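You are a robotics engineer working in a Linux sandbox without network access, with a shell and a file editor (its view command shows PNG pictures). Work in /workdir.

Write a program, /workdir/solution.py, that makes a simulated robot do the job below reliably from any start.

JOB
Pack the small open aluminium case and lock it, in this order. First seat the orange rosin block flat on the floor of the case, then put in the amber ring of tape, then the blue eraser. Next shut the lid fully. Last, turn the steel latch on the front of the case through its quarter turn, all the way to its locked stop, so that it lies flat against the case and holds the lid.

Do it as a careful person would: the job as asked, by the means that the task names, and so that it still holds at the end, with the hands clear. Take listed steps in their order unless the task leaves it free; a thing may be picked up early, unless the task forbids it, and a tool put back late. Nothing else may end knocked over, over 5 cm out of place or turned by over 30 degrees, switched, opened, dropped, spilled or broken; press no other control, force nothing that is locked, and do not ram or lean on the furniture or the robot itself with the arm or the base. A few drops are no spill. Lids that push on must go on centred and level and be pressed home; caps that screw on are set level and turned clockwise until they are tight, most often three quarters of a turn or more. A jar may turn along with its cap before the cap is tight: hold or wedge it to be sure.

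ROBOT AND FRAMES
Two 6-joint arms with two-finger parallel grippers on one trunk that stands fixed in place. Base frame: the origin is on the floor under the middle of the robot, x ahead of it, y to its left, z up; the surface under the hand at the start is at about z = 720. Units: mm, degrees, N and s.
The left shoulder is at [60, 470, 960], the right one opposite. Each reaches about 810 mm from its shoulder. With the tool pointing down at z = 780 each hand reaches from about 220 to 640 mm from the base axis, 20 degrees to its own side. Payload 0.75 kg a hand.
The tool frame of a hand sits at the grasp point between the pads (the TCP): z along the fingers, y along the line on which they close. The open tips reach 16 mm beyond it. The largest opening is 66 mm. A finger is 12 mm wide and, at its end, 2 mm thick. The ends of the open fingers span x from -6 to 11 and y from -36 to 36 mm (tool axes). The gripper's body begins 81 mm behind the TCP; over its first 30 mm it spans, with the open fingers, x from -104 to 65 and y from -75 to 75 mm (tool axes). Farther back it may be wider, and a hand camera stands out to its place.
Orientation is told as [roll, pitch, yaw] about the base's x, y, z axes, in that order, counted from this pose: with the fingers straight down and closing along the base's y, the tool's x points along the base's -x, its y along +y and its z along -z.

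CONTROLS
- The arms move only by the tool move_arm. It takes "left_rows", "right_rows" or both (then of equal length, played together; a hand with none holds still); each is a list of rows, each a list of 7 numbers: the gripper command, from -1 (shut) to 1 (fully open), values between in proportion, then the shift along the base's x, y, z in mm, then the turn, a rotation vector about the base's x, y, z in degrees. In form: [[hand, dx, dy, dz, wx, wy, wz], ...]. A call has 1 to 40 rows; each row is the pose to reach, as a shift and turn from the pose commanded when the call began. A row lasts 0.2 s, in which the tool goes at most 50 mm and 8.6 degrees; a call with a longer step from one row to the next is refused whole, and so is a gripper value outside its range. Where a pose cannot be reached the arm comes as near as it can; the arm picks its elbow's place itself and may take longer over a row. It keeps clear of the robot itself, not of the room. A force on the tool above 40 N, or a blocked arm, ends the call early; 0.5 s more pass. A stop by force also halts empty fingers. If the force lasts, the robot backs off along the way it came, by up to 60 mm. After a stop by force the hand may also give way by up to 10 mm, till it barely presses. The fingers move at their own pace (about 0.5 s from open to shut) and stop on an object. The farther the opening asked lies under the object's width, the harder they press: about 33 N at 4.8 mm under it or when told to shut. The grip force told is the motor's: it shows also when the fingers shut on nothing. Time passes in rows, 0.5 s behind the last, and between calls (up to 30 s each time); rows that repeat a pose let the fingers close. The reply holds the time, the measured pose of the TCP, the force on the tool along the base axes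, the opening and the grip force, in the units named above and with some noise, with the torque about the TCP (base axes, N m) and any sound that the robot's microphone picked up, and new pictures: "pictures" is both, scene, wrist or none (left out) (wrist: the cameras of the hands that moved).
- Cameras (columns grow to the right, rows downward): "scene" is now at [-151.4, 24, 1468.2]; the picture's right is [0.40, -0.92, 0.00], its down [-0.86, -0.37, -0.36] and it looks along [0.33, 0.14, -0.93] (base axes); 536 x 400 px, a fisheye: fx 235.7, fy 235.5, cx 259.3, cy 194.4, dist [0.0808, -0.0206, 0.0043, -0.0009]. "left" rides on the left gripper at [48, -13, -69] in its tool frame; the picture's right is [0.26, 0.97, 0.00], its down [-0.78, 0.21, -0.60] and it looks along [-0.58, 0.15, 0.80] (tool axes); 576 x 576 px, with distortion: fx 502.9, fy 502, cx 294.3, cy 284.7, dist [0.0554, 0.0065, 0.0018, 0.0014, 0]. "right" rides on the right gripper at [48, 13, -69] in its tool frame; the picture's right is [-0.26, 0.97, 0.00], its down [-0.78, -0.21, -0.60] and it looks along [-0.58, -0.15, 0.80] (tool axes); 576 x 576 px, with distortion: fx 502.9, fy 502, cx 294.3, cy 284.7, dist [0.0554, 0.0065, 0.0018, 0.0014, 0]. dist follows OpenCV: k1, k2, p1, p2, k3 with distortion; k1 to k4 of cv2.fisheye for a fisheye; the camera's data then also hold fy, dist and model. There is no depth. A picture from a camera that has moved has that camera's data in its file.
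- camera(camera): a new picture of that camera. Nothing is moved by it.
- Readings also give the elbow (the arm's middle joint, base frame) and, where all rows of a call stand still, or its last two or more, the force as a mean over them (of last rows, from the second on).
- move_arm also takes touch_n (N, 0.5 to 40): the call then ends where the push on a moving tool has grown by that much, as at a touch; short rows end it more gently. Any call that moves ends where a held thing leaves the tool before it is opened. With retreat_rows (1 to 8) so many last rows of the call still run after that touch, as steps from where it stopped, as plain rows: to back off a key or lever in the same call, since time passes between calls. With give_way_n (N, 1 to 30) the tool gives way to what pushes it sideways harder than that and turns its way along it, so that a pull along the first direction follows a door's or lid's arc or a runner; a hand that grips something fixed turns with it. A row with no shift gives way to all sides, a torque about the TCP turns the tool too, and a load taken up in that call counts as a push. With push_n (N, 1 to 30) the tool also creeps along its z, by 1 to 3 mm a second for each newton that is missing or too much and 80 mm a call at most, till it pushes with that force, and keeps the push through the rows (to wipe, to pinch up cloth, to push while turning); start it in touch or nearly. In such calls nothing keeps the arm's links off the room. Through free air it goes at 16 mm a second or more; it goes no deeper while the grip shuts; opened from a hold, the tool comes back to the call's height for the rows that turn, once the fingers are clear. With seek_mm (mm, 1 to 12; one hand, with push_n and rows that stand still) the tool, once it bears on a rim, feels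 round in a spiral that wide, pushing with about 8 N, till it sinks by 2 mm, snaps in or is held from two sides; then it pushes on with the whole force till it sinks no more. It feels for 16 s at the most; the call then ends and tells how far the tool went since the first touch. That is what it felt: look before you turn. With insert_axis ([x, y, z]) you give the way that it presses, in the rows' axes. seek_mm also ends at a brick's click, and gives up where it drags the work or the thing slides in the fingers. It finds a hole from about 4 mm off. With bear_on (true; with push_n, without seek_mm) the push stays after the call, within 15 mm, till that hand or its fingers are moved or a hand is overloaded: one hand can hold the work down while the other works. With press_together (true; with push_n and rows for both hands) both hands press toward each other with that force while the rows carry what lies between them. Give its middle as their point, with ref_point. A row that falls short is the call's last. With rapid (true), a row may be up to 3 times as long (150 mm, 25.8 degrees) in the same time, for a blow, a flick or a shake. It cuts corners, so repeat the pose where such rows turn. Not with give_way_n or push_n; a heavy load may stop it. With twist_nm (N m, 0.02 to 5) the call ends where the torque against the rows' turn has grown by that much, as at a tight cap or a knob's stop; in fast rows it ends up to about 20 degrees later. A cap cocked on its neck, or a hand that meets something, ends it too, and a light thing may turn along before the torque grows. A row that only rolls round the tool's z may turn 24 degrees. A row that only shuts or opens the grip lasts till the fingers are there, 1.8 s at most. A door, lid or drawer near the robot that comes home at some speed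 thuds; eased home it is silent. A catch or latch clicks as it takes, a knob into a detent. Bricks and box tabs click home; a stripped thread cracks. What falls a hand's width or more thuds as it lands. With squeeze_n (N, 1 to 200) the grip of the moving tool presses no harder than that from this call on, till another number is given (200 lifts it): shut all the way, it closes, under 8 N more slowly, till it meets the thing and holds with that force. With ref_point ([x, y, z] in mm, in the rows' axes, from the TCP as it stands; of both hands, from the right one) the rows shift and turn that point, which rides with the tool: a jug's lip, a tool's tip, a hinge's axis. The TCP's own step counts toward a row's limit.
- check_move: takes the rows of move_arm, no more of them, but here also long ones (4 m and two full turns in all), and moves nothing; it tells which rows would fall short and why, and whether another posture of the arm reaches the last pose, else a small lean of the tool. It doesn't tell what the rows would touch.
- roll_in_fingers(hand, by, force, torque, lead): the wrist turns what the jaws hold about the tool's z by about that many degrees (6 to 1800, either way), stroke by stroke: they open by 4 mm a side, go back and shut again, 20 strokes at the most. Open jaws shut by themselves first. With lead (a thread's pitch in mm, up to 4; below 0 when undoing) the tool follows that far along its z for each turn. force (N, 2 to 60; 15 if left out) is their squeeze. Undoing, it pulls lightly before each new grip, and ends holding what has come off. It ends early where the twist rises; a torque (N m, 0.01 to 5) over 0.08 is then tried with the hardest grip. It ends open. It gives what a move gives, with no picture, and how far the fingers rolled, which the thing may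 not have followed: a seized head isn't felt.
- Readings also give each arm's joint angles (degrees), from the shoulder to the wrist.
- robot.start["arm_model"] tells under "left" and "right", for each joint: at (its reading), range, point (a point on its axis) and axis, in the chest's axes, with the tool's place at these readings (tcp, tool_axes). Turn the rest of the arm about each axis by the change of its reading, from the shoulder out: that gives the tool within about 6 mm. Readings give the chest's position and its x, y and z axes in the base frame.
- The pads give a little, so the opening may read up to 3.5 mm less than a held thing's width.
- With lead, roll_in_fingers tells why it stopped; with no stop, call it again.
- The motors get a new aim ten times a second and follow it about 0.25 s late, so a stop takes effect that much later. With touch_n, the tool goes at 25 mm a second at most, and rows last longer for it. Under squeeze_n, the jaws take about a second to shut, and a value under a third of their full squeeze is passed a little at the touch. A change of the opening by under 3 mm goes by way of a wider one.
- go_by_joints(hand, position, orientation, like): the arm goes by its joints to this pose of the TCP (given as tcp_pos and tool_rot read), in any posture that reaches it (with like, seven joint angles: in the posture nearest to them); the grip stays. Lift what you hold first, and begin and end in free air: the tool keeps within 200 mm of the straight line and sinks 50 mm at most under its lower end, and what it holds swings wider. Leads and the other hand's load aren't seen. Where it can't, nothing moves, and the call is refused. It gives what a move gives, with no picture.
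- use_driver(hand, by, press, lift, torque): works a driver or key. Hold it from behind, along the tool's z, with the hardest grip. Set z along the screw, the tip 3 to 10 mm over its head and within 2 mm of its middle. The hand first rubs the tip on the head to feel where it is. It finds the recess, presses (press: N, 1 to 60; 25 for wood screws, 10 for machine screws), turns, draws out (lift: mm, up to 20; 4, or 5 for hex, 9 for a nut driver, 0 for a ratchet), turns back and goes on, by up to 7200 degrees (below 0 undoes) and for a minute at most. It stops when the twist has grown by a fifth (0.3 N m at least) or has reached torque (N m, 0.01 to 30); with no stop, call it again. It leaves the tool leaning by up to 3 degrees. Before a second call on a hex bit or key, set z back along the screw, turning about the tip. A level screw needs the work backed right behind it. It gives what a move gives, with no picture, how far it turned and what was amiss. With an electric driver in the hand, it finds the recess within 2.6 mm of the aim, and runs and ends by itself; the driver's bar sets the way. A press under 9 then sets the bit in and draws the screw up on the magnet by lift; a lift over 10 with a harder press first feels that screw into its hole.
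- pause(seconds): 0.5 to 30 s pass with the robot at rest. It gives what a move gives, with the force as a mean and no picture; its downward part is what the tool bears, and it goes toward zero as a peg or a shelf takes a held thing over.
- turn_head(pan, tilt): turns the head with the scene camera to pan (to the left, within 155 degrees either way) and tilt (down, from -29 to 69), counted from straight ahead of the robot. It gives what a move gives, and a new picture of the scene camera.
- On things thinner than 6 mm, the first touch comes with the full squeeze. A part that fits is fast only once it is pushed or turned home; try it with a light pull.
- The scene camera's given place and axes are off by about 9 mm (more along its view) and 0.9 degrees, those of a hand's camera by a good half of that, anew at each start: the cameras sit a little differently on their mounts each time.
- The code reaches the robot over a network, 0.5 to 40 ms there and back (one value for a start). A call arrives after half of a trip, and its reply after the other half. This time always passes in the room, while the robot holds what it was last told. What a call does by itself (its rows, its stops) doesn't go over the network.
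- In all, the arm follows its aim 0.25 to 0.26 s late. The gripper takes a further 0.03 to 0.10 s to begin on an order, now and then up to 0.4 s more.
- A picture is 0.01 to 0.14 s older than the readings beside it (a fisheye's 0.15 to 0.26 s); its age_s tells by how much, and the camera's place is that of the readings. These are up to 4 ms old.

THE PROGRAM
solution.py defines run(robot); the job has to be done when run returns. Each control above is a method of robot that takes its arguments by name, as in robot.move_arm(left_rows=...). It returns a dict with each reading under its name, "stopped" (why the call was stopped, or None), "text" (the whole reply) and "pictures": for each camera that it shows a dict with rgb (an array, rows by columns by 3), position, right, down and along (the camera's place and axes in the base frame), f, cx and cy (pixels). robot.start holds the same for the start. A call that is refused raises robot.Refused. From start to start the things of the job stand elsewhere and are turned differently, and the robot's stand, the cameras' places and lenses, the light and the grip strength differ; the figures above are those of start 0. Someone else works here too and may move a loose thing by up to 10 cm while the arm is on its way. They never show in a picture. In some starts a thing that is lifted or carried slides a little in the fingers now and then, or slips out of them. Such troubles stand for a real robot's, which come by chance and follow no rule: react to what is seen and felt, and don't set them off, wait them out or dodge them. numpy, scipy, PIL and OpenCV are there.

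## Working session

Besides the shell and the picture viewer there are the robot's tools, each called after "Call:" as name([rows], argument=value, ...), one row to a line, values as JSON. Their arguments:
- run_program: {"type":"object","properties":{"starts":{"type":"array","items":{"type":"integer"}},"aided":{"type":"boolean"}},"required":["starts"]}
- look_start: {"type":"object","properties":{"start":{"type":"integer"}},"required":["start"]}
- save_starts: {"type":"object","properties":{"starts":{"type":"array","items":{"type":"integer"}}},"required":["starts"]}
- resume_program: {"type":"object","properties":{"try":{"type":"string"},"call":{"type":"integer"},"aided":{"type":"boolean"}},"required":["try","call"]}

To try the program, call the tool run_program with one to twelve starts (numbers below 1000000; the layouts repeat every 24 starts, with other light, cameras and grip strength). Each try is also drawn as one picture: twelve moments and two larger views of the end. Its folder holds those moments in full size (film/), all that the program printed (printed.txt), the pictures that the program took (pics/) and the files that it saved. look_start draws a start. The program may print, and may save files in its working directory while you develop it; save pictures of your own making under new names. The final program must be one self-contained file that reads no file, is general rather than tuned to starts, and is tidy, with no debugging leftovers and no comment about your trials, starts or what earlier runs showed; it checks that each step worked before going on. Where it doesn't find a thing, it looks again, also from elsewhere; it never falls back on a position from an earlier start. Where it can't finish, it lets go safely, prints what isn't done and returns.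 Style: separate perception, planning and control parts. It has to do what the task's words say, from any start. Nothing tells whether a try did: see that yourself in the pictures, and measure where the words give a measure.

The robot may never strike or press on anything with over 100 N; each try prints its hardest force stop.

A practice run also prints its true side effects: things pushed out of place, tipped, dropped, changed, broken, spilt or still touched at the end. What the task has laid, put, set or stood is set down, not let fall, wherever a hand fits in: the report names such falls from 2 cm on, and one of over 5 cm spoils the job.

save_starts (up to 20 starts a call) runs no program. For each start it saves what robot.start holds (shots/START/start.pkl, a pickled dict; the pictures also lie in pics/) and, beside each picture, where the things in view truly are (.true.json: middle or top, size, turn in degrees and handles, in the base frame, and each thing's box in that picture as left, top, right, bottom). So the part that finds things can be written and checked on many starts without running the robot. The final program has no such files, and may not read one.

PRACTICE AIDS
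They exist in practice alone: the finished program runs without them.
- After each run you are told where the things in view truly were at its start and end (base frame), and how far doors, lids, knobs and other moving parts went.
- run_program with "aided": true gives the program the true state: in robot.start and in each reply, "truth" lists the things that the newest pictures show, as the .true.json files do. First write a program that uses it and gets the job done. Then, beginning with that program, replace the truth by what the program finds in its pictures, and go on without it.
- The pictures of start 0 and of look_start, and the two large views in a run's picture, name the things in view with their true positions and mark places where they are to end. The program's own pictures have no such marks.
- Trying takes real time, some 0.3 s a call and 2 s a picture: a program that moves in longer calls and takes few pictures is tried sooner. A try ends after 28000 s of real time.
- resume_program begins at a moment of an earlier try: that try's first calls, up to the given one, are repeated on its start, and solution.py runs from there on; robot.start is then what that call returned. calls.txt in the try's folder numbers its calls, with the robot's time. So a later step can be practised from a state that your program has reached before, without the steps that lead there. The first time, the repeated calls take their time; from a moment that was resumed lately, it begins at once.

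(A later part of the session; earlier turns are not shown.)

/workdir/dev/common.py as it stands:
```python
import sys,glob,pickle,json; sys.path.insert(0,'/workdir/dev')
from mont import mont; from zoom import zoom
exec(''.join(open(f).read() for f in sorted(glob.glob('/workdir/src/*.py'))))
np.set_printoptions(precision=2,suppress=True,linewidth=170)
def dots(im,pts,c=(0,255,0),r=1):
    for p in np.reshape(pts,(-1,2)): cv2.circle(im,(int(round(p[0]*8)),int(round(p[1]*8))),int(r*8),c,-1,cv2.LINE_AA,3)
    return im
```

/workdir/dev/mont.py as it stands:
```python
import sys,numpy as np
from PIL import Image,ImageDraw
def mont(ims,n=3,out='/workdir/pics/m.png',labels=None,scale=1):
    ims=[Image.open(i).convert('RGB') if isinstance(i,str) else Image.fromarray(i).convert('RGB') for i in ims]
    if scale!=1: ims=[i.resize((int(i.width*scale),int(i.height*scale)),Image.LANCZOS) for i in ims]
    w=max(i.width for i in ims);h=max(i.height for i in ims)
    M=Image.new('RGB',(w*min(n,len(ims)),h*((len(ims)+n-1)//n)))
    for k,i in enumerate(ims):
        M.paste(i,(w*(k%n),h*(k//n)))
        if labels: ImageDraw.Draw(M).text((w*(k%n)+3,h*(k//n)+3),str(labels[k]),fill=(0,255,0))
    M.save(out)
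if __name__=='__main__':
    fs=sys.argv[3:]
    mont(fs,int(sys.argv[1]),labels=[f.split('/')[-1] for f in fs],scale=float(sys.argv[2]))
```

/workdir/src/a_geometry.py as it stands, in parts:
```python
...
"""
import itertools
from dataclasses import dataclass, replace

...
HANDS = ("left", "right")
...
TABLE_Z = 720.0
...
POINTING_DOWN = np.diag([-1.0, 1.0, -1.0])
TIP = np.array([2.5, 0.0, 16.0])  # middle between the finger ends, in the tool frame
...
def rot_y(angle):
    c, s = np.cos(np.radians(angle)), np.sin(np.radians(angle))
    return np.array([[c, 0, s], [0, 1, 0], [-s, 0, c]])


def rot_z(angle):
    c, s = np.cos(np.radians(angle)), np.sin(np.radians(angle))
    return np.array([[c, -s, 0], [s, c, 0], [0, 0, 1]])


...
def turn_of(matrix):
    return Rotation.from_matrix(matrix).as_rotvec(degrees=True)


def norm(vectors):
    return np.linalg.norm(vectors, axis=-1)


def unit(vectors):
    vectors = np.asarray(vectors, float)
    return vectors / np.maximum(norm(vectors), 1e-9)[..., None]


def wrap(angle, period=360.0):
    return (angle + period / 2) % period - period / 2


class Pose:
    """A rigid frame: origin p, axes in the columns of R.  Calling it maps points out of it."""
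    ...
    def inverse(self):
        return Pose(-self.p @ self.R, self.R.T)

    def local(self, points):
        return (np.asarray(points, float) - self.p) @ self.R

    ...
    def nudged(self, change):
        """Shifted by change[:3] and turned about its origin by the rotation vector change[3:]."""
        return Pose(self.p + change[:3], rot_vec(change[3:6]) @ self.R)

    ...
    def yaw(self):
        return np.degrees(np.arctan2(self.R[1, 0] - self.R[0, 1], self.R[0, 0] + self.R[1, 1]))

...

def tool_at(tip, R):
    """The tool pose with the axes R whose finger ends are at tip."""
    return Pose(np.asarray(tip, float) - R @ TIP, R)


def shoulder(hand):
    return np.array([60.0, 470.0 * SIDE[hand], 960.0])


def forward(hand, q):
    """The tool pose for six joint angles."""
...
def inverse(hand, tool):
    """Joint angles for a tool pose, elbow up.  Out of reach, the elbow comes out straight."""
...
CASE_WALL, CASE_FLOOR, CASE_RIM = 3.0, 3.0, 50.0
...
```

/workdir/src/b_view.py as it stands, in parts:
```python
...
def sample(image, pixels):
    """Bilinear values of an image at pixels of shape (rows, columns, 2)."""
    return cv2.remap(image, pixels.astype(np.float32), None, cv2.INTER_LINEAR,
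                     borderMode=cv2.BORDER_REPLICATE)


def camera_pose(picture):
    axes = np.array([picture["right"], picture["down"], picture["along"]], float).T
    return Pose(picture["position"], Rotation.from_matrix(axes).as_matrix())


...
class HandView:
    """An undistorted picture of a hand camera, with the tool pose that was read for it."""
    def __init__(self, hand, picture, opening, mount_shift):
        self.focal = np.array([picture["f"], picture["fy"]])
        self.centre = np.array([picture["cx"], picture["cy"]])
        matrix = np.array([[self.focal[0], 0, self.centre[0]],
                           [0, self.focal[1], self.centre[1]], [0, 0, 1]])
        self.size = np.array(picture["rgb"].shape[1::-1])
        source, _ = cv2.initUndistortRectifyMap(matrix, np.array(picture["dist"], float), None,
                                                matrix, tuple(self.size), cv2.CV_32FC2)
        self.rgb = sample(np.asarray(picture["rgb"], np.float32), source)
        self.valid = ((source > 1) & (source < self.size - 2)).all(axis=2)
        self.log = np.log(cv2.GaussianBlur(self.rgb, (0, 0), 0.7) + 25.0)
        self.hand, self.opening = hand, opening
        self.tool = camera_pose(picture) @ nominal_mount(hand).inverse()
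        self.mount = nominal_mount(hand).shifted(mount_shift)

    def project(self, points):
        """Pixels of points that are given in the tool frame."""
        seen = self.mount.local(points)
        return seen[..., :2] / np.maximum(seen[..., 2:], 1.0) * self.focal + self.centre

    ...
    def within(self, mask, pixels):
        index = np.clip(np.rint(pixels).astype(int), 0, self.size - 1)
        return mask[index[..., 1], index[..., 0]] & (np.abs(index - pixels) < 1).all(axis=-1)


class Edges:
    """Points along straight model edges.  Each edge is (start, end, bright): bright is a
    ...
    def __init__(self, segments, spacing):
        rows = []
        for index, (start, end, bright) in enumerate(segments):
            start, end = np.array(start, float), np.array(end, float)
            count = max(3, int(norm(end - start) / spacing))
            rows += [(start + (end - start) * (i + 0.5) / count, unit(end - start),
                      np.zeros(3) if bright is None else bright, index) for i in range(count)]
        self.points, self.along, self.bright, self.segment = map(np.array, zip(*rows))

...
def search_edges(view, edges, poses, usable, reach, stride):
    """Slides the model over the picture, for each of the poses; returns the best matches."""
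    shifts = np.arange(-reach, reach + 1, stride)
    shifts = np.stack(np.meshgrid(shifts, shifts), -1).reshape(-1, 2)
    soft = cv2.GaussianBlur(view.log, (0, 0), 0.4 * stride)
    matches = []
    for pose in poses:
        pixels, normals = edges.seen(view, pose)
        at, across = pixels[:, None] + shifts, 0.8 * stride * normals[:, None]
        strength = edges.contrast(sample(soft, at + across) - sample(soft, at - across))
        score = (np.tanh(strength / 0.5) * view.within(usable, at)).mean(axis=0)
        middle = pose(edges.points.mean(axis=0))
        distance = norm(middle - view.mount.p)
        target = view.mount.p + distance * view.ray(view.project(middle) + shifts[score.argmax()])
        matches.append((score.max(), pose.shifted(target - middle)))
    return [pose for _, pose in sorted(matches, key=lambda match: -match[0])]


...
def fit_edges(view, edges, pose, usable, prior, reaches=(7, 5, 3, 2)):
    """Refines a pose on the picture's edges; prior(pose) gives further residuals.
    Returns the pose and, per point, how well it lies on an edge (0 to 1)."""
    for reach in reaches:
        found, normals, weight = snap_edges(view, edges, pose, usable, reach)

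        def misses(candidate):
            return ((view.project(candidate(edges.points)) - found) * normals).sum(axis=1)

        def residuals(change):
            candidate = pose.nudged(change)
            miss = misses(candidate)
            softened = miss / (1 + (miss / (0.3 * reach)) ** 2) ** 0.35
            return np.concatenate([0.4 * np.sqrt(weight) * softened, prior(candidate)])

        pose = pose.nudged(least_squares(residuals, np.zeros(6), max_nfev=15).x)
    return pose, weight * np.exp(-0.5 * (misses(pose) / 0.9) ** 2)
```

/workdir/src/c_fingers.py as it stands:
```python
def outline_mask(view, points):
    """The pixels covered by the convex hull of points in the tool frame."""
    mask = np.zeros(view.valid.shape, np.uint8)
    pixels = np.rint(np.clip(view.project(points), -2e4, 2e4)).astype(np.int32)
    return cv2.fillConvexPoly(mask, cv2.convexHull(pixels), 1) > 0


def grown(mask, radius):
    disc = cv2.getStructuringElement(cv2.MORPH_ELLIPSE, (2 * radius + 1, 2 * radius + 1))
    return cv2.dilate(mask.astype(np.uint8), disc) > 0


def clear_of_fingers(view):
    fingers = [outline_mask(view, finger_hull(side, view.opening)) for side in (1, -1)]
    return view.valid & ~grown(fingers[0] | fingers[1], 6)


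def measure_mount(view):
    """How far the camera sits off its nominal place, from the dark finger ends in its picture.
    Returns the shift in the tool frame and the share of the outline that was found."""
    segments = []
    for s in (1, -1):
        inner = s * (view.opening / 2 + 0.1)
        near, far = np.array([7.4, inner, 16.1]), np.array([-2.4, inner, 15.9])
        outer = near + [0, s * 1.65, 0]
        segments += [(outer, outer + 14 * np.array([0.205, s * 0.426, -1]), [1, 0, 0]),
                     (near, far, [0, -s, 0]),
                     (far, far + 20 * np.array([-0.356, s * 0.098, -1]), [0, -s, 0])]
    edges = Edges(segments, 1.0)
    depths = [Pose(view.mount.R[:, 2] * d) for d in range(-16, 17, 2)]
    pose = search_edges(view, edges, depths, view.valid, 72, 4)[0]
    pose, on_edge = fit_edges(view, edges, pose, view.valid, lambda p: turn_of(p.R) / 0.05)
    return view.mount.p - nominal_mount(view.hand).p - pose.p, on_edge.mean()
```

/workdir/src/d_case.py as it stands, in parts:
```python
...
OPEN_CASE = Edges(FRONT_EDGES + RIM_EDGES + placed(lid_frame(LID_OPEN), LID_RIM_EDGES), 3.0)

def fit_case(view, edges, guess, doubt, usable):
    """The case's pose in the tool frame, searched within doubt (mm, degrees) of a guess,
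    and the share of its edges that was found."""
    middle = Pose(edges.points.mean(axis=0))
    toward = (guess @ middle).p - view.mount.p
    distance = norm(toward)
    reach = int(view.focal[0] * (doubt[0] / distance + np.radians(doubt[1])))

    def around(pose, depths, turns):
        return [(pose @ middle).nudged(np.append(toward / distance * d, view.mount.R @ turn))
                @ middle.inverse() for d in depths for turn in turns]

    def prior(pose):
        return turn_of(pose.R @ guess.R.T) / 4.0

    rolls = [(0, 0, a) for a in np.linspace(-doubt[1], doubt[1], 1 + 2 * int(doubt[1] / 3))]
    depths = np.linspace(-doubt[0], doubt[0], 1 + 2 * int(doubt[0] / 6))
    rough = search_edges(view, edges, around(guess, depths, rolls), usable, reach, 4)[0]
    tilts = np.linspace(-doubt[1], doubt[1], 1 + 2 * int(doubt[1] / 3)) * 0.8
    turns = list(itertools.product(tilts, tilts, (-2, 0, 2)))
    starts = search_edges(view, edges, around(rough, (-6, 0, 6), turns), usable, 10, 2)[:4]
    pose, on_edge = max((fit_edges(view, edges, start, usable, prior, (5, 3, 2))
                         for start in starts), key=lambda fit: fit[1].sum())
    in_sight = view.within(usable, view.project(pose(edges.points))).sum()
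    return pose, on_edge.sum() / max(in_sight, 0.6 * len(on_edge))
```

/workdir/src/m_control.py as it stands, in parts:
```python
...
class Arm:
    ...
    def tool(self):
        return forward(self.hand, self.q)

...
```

View /workdir/pics/m.png

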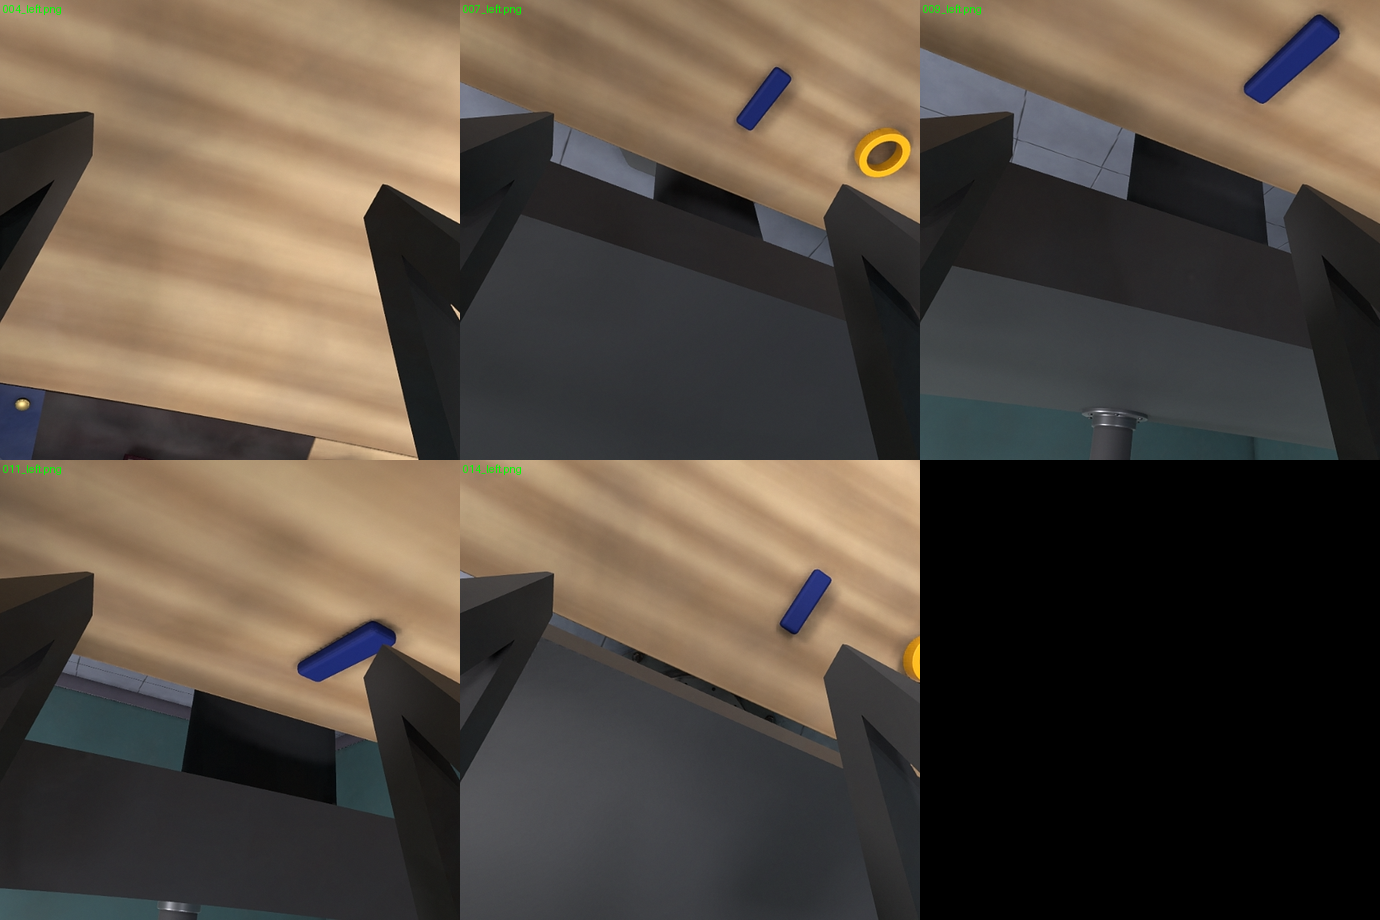

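```bash
cd /workdir && python3 - <<'E'
import re
a=open('src/a_geometry.py').read()
a=a.replace('''def tool_at(tip, R):''','''class Box:
    """A block between two corners that are given in a frame."""

    def __init__(self, frame, low, high):
        low, high = np.array(low, float), np.array(high, float)
        self.frame, self.half = frame @ Pose((low + high) / 2), np.abs(high - low) / 2

    def distance(self, points):
        """Distance of points from the block, below zero inside it."""
        beyond = np.abs(self.frame.local(points)) - self.half
        return norm(np.maximum(beyond, 0)) + np.minimum(beyond.max(axis=-1), 0)

    def surface(self, spacing):
        ticks = [np.linspace(-1, 1, 2 + int(2 * half / spacing)) for half in self.half]
        grid = np.array(list(itertools.product(*ticks)))
        return self.frame(grid[np.abs(grid).max(axis=1) == 1] * self.half)


def leaning(lean, yaw=0.0):
    """Tool axes with the fingers tilted from straight down toward the heading yaw."""
    return rot_z(yaw) @ rot_y(-lean) @ POINTING_DOWN


def tool_at(tip, R):''')
a+='''

@dataclass(frozen=True)
class Thing:
    """A thing to pack.  Its frame lies at its middle; the fingers take it across its y."""
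    name: str
    colour: str
    size: tuple
    rounding: float
    bore: float = 0.0  # the hole of a ring

    @property
    def half(self):
        return np.array(self.size) / 2

    @functools.cached_property
    def hull(self):
        core = self.half - self.rounding
        if self.bore:
            profile = core * [1, 0, 1] + self.rounding * unit([[1, 0, 0], [1, 0, 1], [0, 0, 1]])
            profile = np.concatenate([profile, profile * [1, 1, -1]])
            return np.concatenate([profile @ rot_z(angle).T for angle in range(0, 360, 10)])
        corner = core + self.rounding * unit(list(itertools.product((0, 1), repeat=3))[1:])
        return np.concatenate([corner * signs for signs in itertools.product((1, -1), repeat=3)])


ROSIN = Thing("rosin block", "orange", (46.0, 36.0, 16.0), 1.0)
TAPE = Thing("ring of tape", "orange", (40.0, 40.0, 12.0), 0.8, bore=27.0)
ERASER = Thing("eraser", "blue", (50.0, 16.0, 8.0), 2.0)
THINGS = (ROSIN, TAPE, ERASER)
'''
a=a.replace("import itertools\nfrom dataclasses import dataclass, replace","import functools\nimport itertools\nfrom dataclasses import dataclass")
open('src/a_geometry.py','w').write(a)
E
cat > dev/i2.py <<'E'
from common import *
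N={'rosin block':ROSIN,'amber tape roll':TAPE,'blue eraser':ERASER}
V=[(v[2],v[3]) for v in pickle.load(open('dev/views.pkl','rb'))]
for s in range(28):
    l=pickle.load(open(f'shots/{s}/start.pkl','rb'));V+=[(h,l['pictures'][h]) for h in HANDS]
ims=[]
for h,p in V[1::5][:20]:
    v=HandView(h,p,66,np.zeros(3));L=np.log(cv2.GaussianBlur(v.rgb,(0,0),1)+12)
    a,b=L[...,0]-L[...,2],L.max(2)
    H=np.zeros((200,300,3),'u1');x=np.clip(((a+1.5)*80).astype(int),0,299);y=np.clip(((5.7-b)*70).astype(int),0,199)
    H[:]=255;H[:,::40]=200;H[::35]=200
    H[y,x]=v.rgb.astype('u1')
    ims.append(np.hstack([cv2.resize(p['rgb'],(200,200),interpolation=cv2.INTER_AREA),H]))
mont(ims,3)
E
python3 dev/i2.py
```

```text
(no output)
```

View /workdir/pics/m.png

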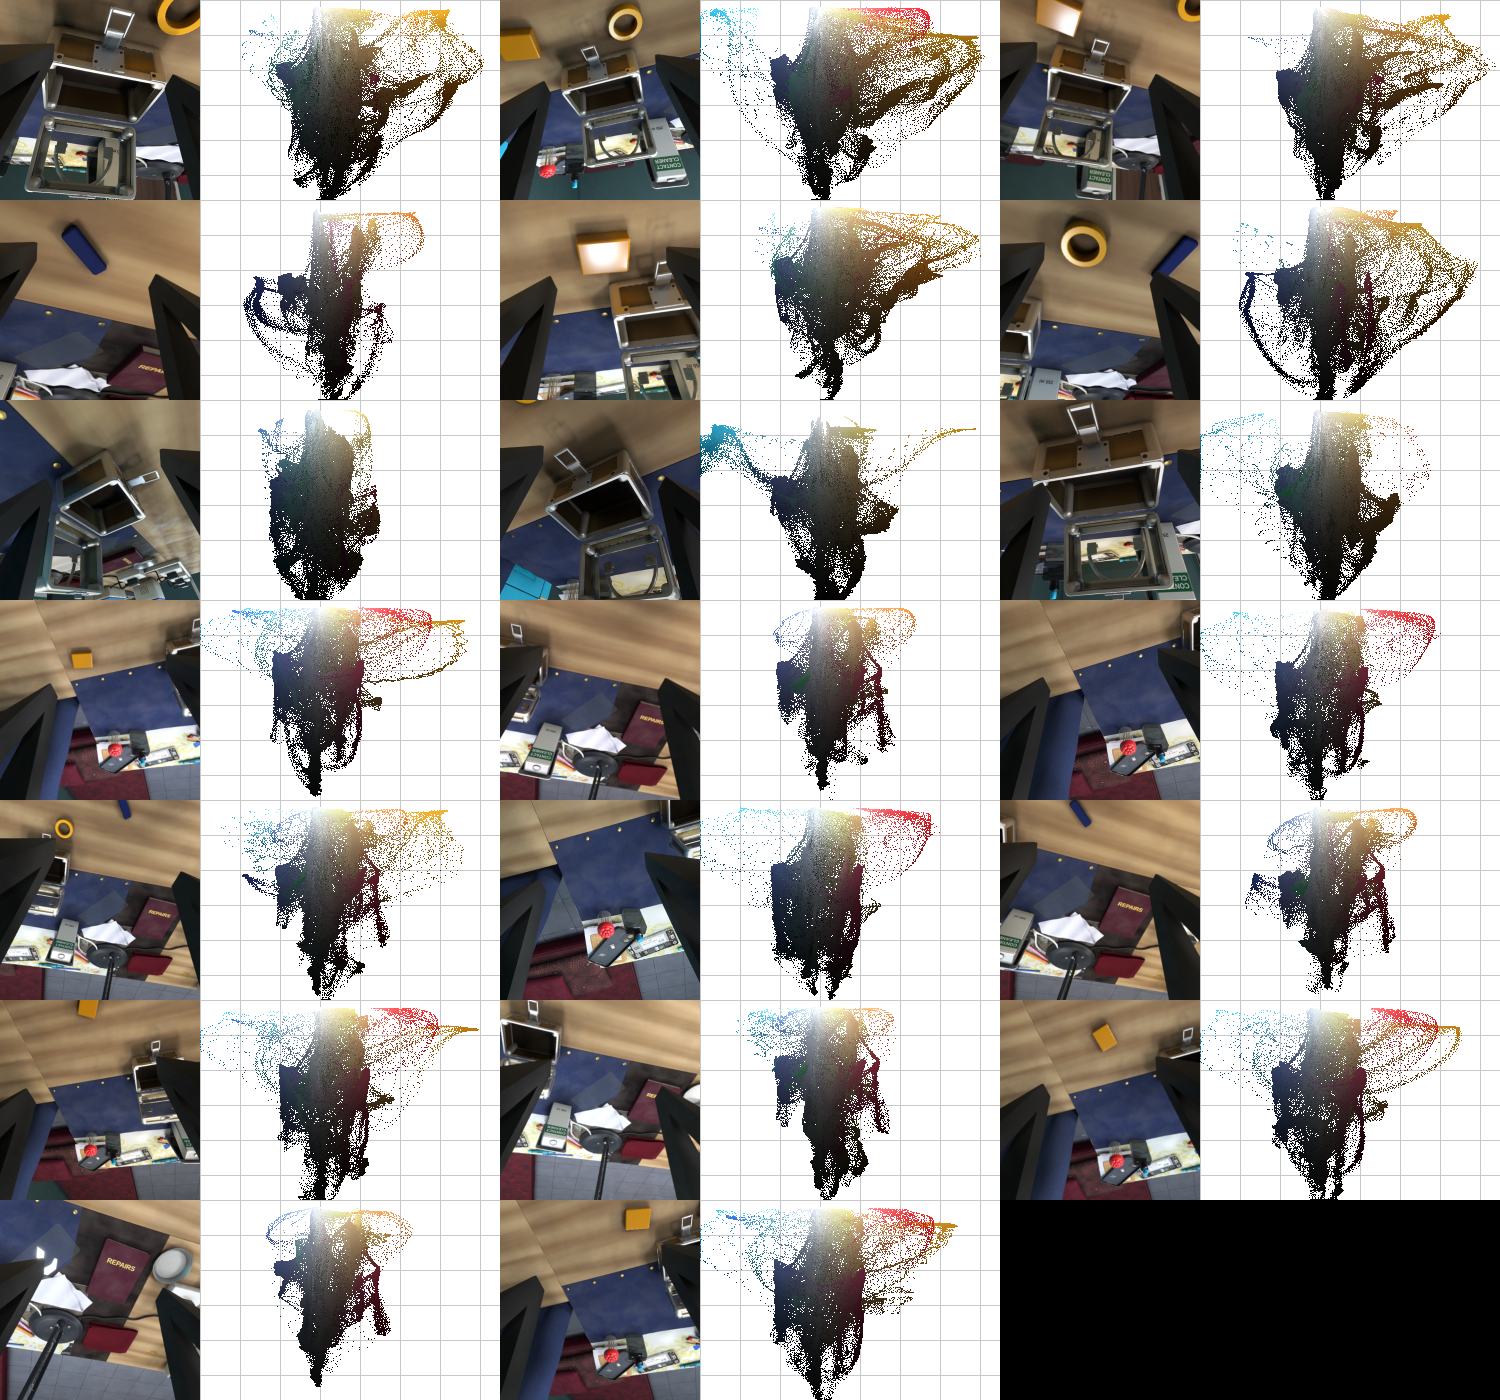

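```bash
cd /workdir && python3 - <<'E'
b=open('src/b_view.py').read()
b=b.replace('''    return cv2.remap(image, pixels.astype(np.float32), None, cv2.INTER_LINEAR,
                     borderMode=cv2.BORDER_REPLICATE)''','''    return np.atleast_3d(cv2.remap(image, pixels.astype(np.float32), None, cv2.INTER_LINEAR,
                                   borderMode=cv2.BORDER_REPLICATE))''')
b=b.replace("self.log =","self.shade =").replace("view.log","view.shade")
b=b.replace("count = max(3, int(norm(end - start) / spacing))","count = max(1, int(norm(end - start) / spacing))")
b=b.replace('''    """Slides the model over the picture, for each of the poses; returns the best matches."""''','''    """Slides the model over the picture from each pose; returns (score, pose), best first."""''')
b=b.replace("return [pose for _, pose in sorted(matches, key=lambda match: -match[0])]","return best_first(matches)")
b=b.replace('''def camera_pose(picture):''','''def best_first(options):
    return sorted(options, key=lambda option: -option[0])


def camera_pose(picture):''')
b=b.replace("return pose, weight * np.exp(-0.5 * (misses(pose) / 0.9) ** 2)","return pose, weight * np.exp(-0.5 * (misses(pose) / (0.45 * reaches[-1])) ** 2)")
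b+='''

def found_share(view, edges, pose, usable, on_edge, least_in_sight=0.6):
    """The share of the model's edges in sight that the picture bears out."""
    in_sight = view.within(usable, view.project(pose(edges.points))).sum()
    return on_edge.sum() / max(in_sight, least_in_sight * len(on_edge))
'''
open('src/b_view.py','w').write(b)
c=open('src/c_fingers.py').read()
c=c.replace("view.valid, 72, 4)[0]","view.valid, 72, 4)[0][1]")
open('src/c_fingers.py','w').write(c)
d=open('src/d_case.py').read()
d=d.replace("usable, reach, 4)[0]","usable, reach, 4)[0][1]").replace("for start in starts)","for _, start in starts)")
d=d.replace('''    in_sight = view.within(usable, view.project(pose(edges.points))).sum()
    return pose, on_edge.sum() / max(in_sight, 0.6 * len(on_edge))''','''    return pose, found_share(view, edges, pose, usable, on_edge)''')
d+='''

def spot_case(view, tool, centre):
    """Searches the table around a point for the open case; returns what fit_case returns."""
    usable, to_tool = clear_of_fingers(view), tool.inverse()
    guesses = [to_tool @ Pose([centre[0] + x, centre[1] + y, TABLE_Z], rot_z(yaw))
               for x in range(-90, 91, 30) for y in (-70, 0, 70) for yaw in range(-24, 25, 6)]
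    fits = []
    for _, guess in search_edges(view, OPEN_CASE, guesses, usable, 76, 4)[:3]:
        fits.append(fit_case(view, OPEN_CASE, guess, (24, 6), usable))
        if fits[-1][1] > CASE_SEEN:
            break
    return max(fits, key=lambda fit: fit[1])
'''
d=d.replace('''

def fit_case(''','''CASE_SEEN = 0.62  # share of the edges


def fit_case(''',1)
open('src/d_case.py','w').write(d)
E
cat > src/e_things.py <<'E'


THING_SEEN = 0.62  # share of the outline
BLOB_LEVELS = {"orange": (0.9, 1.15, 1.35), "blue": (0.2, 0.55, 0.7)}


def blobs(mask, least_area=60):
    contours, _ = cv2.findContours(mask.astype(np.uint8), cv2.RETR_EXTERNAL,
                                   cv2.CHAIN_APPROX_SIMPLE)
    return [cv2.convexHull(c) for c in contours if cv2.contourArea(c) >= least_area]


def tinted(view, colour):
    """A copy of the view whose shade tells how orange or how blue each pixel is."""
    log = np.log(cv2.GaussianBlur(view.rgb, (0, 0), 0.9) + 12.0)
    warmth = log[..., 0] - log[..., 2]
    tint = -warmth
    if colour == "orange":
        # A glossy top can glare white: inside an orange border, that counts as orange.
        bordered = np.zeros(warmth.shape, np.uint8)
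        for hull in blobs(warmth > 0.95):
            cv2.fillConvexPoly(bordered, hull, 1)
        bordered, brightness = grown(bordered, 5), log.mean(axis=2)
        wood = np.append(brightness[(np.abs(warmth - 0.5) < 0.25) & ~bordered], 4.5)
        glare = np.clip((brightness - np.percentile(wood, 90) - 0.08) / 0.3, 0, 1) * bordered
        tint = np.maximum(np.clip(warmth, 0.5, 1.4), 0.5 + 0.9 * glare)
    view = copy.copy(view)
    view.shade = tint.astype(np.float32)
    return view


def silhouette(view, thing, pose):
    pixels = view.project(pose(thing.hull)).astype(np.float32)
    corners = thing.hull[cv2.convexHull(pixels, returnPoints=False)[:, 0]]
    return Edges([(a, b, -unit(a + b)) for a, b in zip(corners, np.roll(corners, -1, axis=0))
                  if norm(b - a) > 1.2], 2.0)


def fit_silhouette(view, thing, guesses, usable, prior, reach):
    """The share of its outline found, and the thing's pose in the tool frame, searched within
    reach (mm) of the guesses."""
    scale = view.focal[0] / norm(guesses[0].p - view.mount.p)
    stride = max(2, int(1.2 * scale))
    pose = best_first(search_edges(view, silhouette(view, thing, guess), [guess], usable,
                                   int(reach * scale), stride)[0] for guess in guesses)[0][1]
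    for snap in (4.0, 2.5, 1.5, 1.0):
        edges = silhouette(view, thing, pose)
        pose, on_edge = fit_edges(view, edges, pose, usable, prior, [max(2.0, snap * scale)])
    return found_share(view, edges, pose, usable, on_edge), pose


def find_lying(view, tool, thing, base_z, usable, doubt_z=2.5):
    """Looks for a thing that lies flat at about a height.  Returns the share of its outline
    that was found and its pose in the base frame."""
    view, to_tool = tinted(view, thing.colour), tool.inverse()
    eye, height = tool(view.mount.p), base_z + thing.half[2]

    def prior(pose):
        pose = tool @ pose
        return np.append(np.degrees(pose.R[:2, 2]) / 0.3, (pose.p[2] - height) / doubt_z)

    fits, tried = [(0.0, None)], []
    for level in BLOB_LEVELS[thing.colour]:
        for hull in blobs((view.shade > level) & usable):
            ray = tool.R @ view.ray(cv2.minAreaRect(hull)[0])
            middle = eye + ray * (height - eye[2]) / min(ray[2], -0.05)
            face = thing.size[0] * thing.size[1] * (view.focal[0] / norm(middle - eye)) ** 2
            if (not 0.25 < cv2.contourArea(hull) / face < 3.5 or not in_work_area(middle)
                    or any(norm(middle - other) < 5 for other in tried)):
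                continue
            tried.append(middle)
            guesses = [to_tool @ Pose(middle, rot_z(yaw))
                       for yaw in ([0] if thing.bore else range(0, 180, 9))]
            share, pose = fit_silhouette(view, thing, guesses, usable, prior, 22.0)
            fits.append((share, tool @ pose))
    return best_first(fits)[0]


def find_held(view, thing, expected):
    """The share of its outline found and the pose in the tool frame of a thing that the pads
    hold: it may have slid along them or swivelled between them."""
    def prior(pose):
        return np.append((pose.p - expected.p) / [6.0, 0.5, 6.0],
                         turn_of(pose.R @ expected.R.T) / [1.0, 8.0, 1.0])

    guesses = [expected.nudged(np.array([0, 0, z, 0, pitch, 0]))
               for z in (0, -5, 5) for pitch in (0, -10, 10, -20, 20)]
    return fit_silhouette(tinted(view, thing.colour), thing, guesses, clear_of_fingers(view),
                          prior, 12.0)
E
cat > src/f_calibrate.py <<'E'


JOINT_OFFSET_SPREAD = np.array([1.5, 1.0, 1.3, 3.0, 2.5, 2.5])


@dataclass
class Sighting:
    """The case as one hand saw it: the joint angles read and its pose in the tool frame."""
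    hand: str
    q: np.ndarray
    case: Pose


def on_table(pose):
    """The upright pose on the table nearest to a measured pose of the case."""
    middle = pose([0, 0, CASE_RIM])
    return Pose([middle[0], middle[1], TABLE_Z], rot_z(pose.yaw))


def calibrate(sightings):
    """The joint offsets with which all sightings show one case upright on the table.
    Returns them by hand, the case's pose and each sighting's miss."""
    first = on_table(forward(sightings[0].hand, sightings[0].q) @ sightings[0].case)
    landmark = Pose([0, 0, CASE_RIM])

    def unpack(x):
        case = Pose(first.p + [x[12], x[13], 0], rot_z(first.yaw + x[14]))
        return dict(zip(HANDS, x[:12].reshape(2, 6))), case

    def misses(x):
        offsets, case = unpack(x)
        seen = [forward(s.hand, s.q + offsets[s.hand]) @ s.case @ landmark for s in sightings]
        return np.array([[*(pose.p - case(landmark.p)), *(2.5 * turn_of(pose.R @ case.R.T))]
                         for pose in seen])

    def residuals(x):
        offsets, _ = unpack(x)
        tip_errors = [forward(hand, q + offsets[hand])(TIP) - forward(hand, q)(TIP)
                      for hand, q in {s.hand: s.q for s in sightings}.items()]
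        return np.concatenate([misses(x).ravel(), x[:12] / np.tile(JOINT_OFFSET_SPREAD, 2),
                               np.ravel(tip_errors) / 6.0])

    best = least_squares(residuals, np.zeros(15), loss="soft_l1", f_scale=2.0).x
    return (*unpack(best), norm(misses(best)))
E
python3 - <<'E'
a=open('/workdir/src/a_geometry.py').read()
a=a.replace("import functools","import copy\nimport functools")
a=a.replace('''def shoulder(hand):''','''def in_work_area(point):
    return 170 < point[0] < 640 and abs(point[1]) < 450


def shoulder(hand):''')
open('/workdir/src/a_geometry.py','w').write(a)
E
cat > dev/i3.py <<'E'
from common import *
import time
N={'rosin block':ROSIN,'amber tape roll':TAPE,'blue eraser':ERASER}
V=pickle.load(open('dev/views.pkl','rb'));F=pickle.load(open('dev/fits.pkl','rb'))
ims=[]
for D in sorted({v[0] for v in V}):
    T={}
    for v in V:
        if v[0]==D: T.update(v[5])
    C=Pose(np.array(T['aluminium parts case']['centre'])-[0,0,25])
    S=[Sighting(h,q,Pose(p,R).inverse()@C) for (d,h),o in F if d==D for q,p,R in o]
    off,case,miss=calibrate(S);print(D,case.p-C.p,round(case.yaw,1),miss);G=C@case.inverse()
    for d,t,h,p,m,_ in V:
        if d!=D: continue
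        v=HandView(h,p,66,m);tool=forward(h,inverse(h,v.tool)+off[h])
        us=clear_of_fingers(v)&~outline_mask(v,tool.local(Box(case,(-38,-54,0),(38,54,50)).surface(200)))
        for n,th in N.items():
            t0=time.time();s,P=find_lying(v,tool,th,720,us)
            if n not in T: continue
            c=np.array(T[n]['centre']);vis=v.within(us,v.project(tool.local(G.local(c+th.hull*[.8,1,1])))).mean()
            if s>.35 or vis>.5: print('  ',h[0],t[:4],n[:5],'vis %.2f share %.2f'%(vis,s),(G@P).p-c if P else None,round(wrap((G@P).yaw-T[n]['yaw']-90*(th is ROSIN),180),1) if P and not th.bore else '','%.1fs'%(time.time()-t0))
E
python3 dev/i3.py
```

```text
runs/006_start1 [-1.85  3.98  0.  ] 0.9 [1.57 1.1  1.38 2.09 1.11 1.23 0.94 1.93]
   l case rosin vis 0.50 share 0.76 [ 0.12  1.14 -0.95] -0.8 1.4s
   l case amber vis 1.00 share 0.77 [-0.33  0.92  0.74]  0.2s
   l case amber vis 0.46 share 0.74 [-0.33 -0.09 -0.17]  0.1s
   l case amber vis 0.90 share 0.87 [-0.11 -0.43  1.99]  0.0s
   l case rosin vis 0.50 share 0.88 [-1.01 -4.79 -0.82] -1.3 0.5s
   l case amber vis 0.94 share 0.86 [-0.48  0.28  2.03]  0.1s
   l ambe amber vis 1.00 share 0.92 [-1.75  0.71  2.41]  0.2s
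   l blue blue  vis 1.00 share 0.91 [ 1.68  1.57 -4.  ] 0.2 0.3s
   r case rosin vis 0.75 share 0.60 [ 1.39 -0.94 -1.46] -0.2 1.2s
   r case amber vis 1.00 share 0.61 [-0.36  0.43  1.41]  0.2s
   r case blue  vis 0.00 share 0.36 [140.32 -98.64   0.03] -9.2 0.5s
   r case blue  vis 0.00 share 0.47 [ 145.84 -265.83    0.03] -9.0 0.4s
   r case rosin vis 0.25 share 0.43 [-0.92  0.37 -0.  ] 0.2 0.3s
   r case blue  vis 0.00 share 0.45 [107.24 -53.55   0.07] -9.1 0.8s
   r case rosin vis 0.46 share 0.65 [-2.87 -0.42 -1.1 ] -2.2 0.7s
   r case blue  vis 0.50 share 0.54 [-3.06  6.15 -0.01] 0.1 1.5s
   r rosi rosin vis 1.00 share 0.92 [ 1.   -0.11 -2.03] -0.3 0.7s
   r rosi blue  vis 0.00 share 0.42 [ 209.79 -196.5    -0.  ] 80.0 0.8s
runs/006_start13 [1.22 0.18 0.  ] -0.0 [1.25 1.69 4.   1.2  0.88 0.67 1.8 ]
   l case rosin vis 0.62 share 0.72 [-0.23  0.81 -0.26] -0.1 0.9s
   l case amber vis 0.30 share 0.53 [-0.65  0.49 -0.01]  0.1s
   l case blue  vis 0.00 share 0.48 [ 97.6  -84.2    0.09] 39.2 0.4s
   l case rosin vis 1.00 share 0.82 [ -1.99 -11.61  -2.72] -0.1 0.3s
   l ambe amber vis 1.00 share 0.86 [-2.47 -0.04  1.66]  0.1s
   l ambe blue  vis 0.68 share 0.71 [-2.16  1.    0.  ] 0.2 0.3s
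   l blue blue  vis 1.00 share 0.68 [ 1.29  0.48 -5.11] -0.4 0.3s
   r case rosin vis 1.00 share 0.79 [ 1.79 -1.68 -1.95] -0.2 0.3s
   r case rosin vis 0.50 share 0.54 [-1.1  -0.35  0.02] -1.3 0.3s
   r case blue  vis 0.00 share 0.53 [  97.53 -276.78   -0.01] 39.1 0.3s
   r case rosin vis 0.62 share 0.84 [ 0.29  0.5  -2.1 ] 0.3 0.3s
   r case rosin vis 0.88 share 0.78 [-1.83  3.45 -4.48] 0.2 0.3s
   r case blue  vis 1.00 share 0.39 [-0.31  5.99 -0.31] 7.1 0.3s
   r rosi rosin vis 1.00 share 0.89 [ 0.67 -0.8  -1.26] -0.1 1.2s
runs/006_start7 [-6.22  0.12  0.  ] -0.7 [1.31 1.43 1.76 1.   0.87 1.52 1.73]
   l case amber vis 0.27 share 0.50 [ 0.33 -0.98 -0.02]  0.1s
   l case blue  vis 0.00 share 0.56 [149.1  -60.69   0.03] -80.9 0.7s
   l case blue  vis 0.00 share 0.37 [148.12 -61.73   0.07] -81.3 0.7s
   l ambe amber vis 1.00 share 0.84 [-2.38 -1.81  2.37]  0.1s
   l ambe blue  vis 0.50 share 0.48 [-0.58 -1.28 -0.36] 3.9 0.4s
   l blue blue  vis 1.00 share 0.80 [-0.03 -1.54 -3.96] 0.5 0.5s
   r case blue  vis 0.00 share 0.38 [ 167.53 -265.76    0.07] 9.1 0.7s
   r case blue  vis 0.00 share 0.40 [ 179.41 -271.18    0.03] 9.1 0.6s
   r case blue  vis 0.00 share 0.51 [ 151.65 -286.86   -0.01] -80.8 1.5s
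   r case blue  vis 0.00 share 0.42 [258.85 -48.67  -0.11] -82.8 0.3s
   r rosi rosin vis 1.00 share 0.86 [ 0.5  -1.93 -2.28] 0.2 0.4s
   r rosi blue  vis 0.00 share 0.42 [ 238.1  -494.22    0.  ] -27.1 0.5s
runs/006_start9 [-1.65  0.74  0.  ] 0.6 [0.57 0.55 0.67 1.56 1.16 1.75 1.71 1.16 2.26]
   l case blue  vis 0.00 share 0.48 [ 336.63 -278.94    0.05] 83.1 0.5s
   l case blue  vis 0.00 share 0.45 [ 336.2  -294.49    0.07] 77.8 0.3s
   l case blue  vis 0.00 share 0.47 [ 342.19 -287.97    0.05] 80.5 0.7s
   l case blue  vis 0.00 share 0.50 [ 327.73 -384.52    0.02] 52.6 0.6s
   l case rosin vis 1.00 share 0.65 [ 0.42 -1.6  -1.67] -1.4 0.6s
   l case amber vis 0.26 share 0.43 [ 0.69  1.06 -0.  ]  0.1s
   l case blue  vis 0.00 share 0.45 [ 151.6  -360.92   -0.01] -0.3 0.5s
   l ambe amber vis 1.00 share 0.92 [-1.86  0.16  2.66]  0.2s
   l ambe blue  vis 0.00 share 0.42 [ 149.7  -103.98    0.08] 0.3 0.3s
   l blue blue  vis 1.00 share 0.69 [ 2.93  0.6  -2.11] -0.0 0.4s
   r case blue  vis 0.00 share 0.57 [ 151.53 -335.82    0.05] -0.3 0.3s
   r case blue  vis 0.00 share 0.45 [ 151.41 -300.48   -0.  ] 0.0 0.2s
   r case blue  vis 0.50 share 0.73 [-4.29 11.17 -0.29] 0.2 0.4s
   r rosi rosin vis 1.00 share 0.94 [ 1.02 -1.35 -1.97] -0.6 0.9s
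   r rosi blue  vis 0.00 share 0.42 [ 349.23 -464.42   -0.16] -3.7 0.1s
```

```bash
cd /workdir && cat > dev/i4.py <<'E'
from common import *
import dataclasses
N={'rosin block':ROSIN,'amber tape roll':TAPE,'blue eraser':ERASER}
V=pickle.load(open('dev/views.pkl','rb'));F=pickle.load(open('dev/fits.pkl','rb'))
ims=[]
for D in sorted({v[0] for v in V})[:3]:
    T={}
    for v in V:
        if v[0]==D: T.update(v[5])
    C=Pose(np.array(T['aluminium parts case']['centre'])-[0,0,25])
    S=[Sighting(h,q,Pose(p,R).inverse()@C) for (d,h),o in F if d==D for q,p,R in o]
    off,case,miss=calibrate(S)
    for d,t,h,p,m,_ in V:
        if d!=D or t=='case': continue
        v=HandView(h,p,66,m);tool=forward(h,inverse(h,v.tool)+off[h]);th=N[t]
        s,P=find_lying(v,tool,th,720,clear_of_fingers(v),0.2);P=tool.inverse()@P
        px=v.project(P(silhouette(v,th,P).points));c=(px.mean(0)-100).astype(int).clip(0)
        for im in (v.rgb,np.dstack([tinted(v,th.colour).shade]*3)*110+90):
            im=cv2.resize(im[c[1]:c[1]+200,c[0]:c[0]+200].clip(0,255).astype('u1'),None,fx=2,fy=2,interpolation=cv2.INTER_CUBIC)
            if im.std(2).mean()>1 or th is ERASER: ims.append(dots(im,(px-c)*2+.5,r=.8))
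mont(ims,4)
E
python3 dev/i4.py
```

```text
(no output)
```

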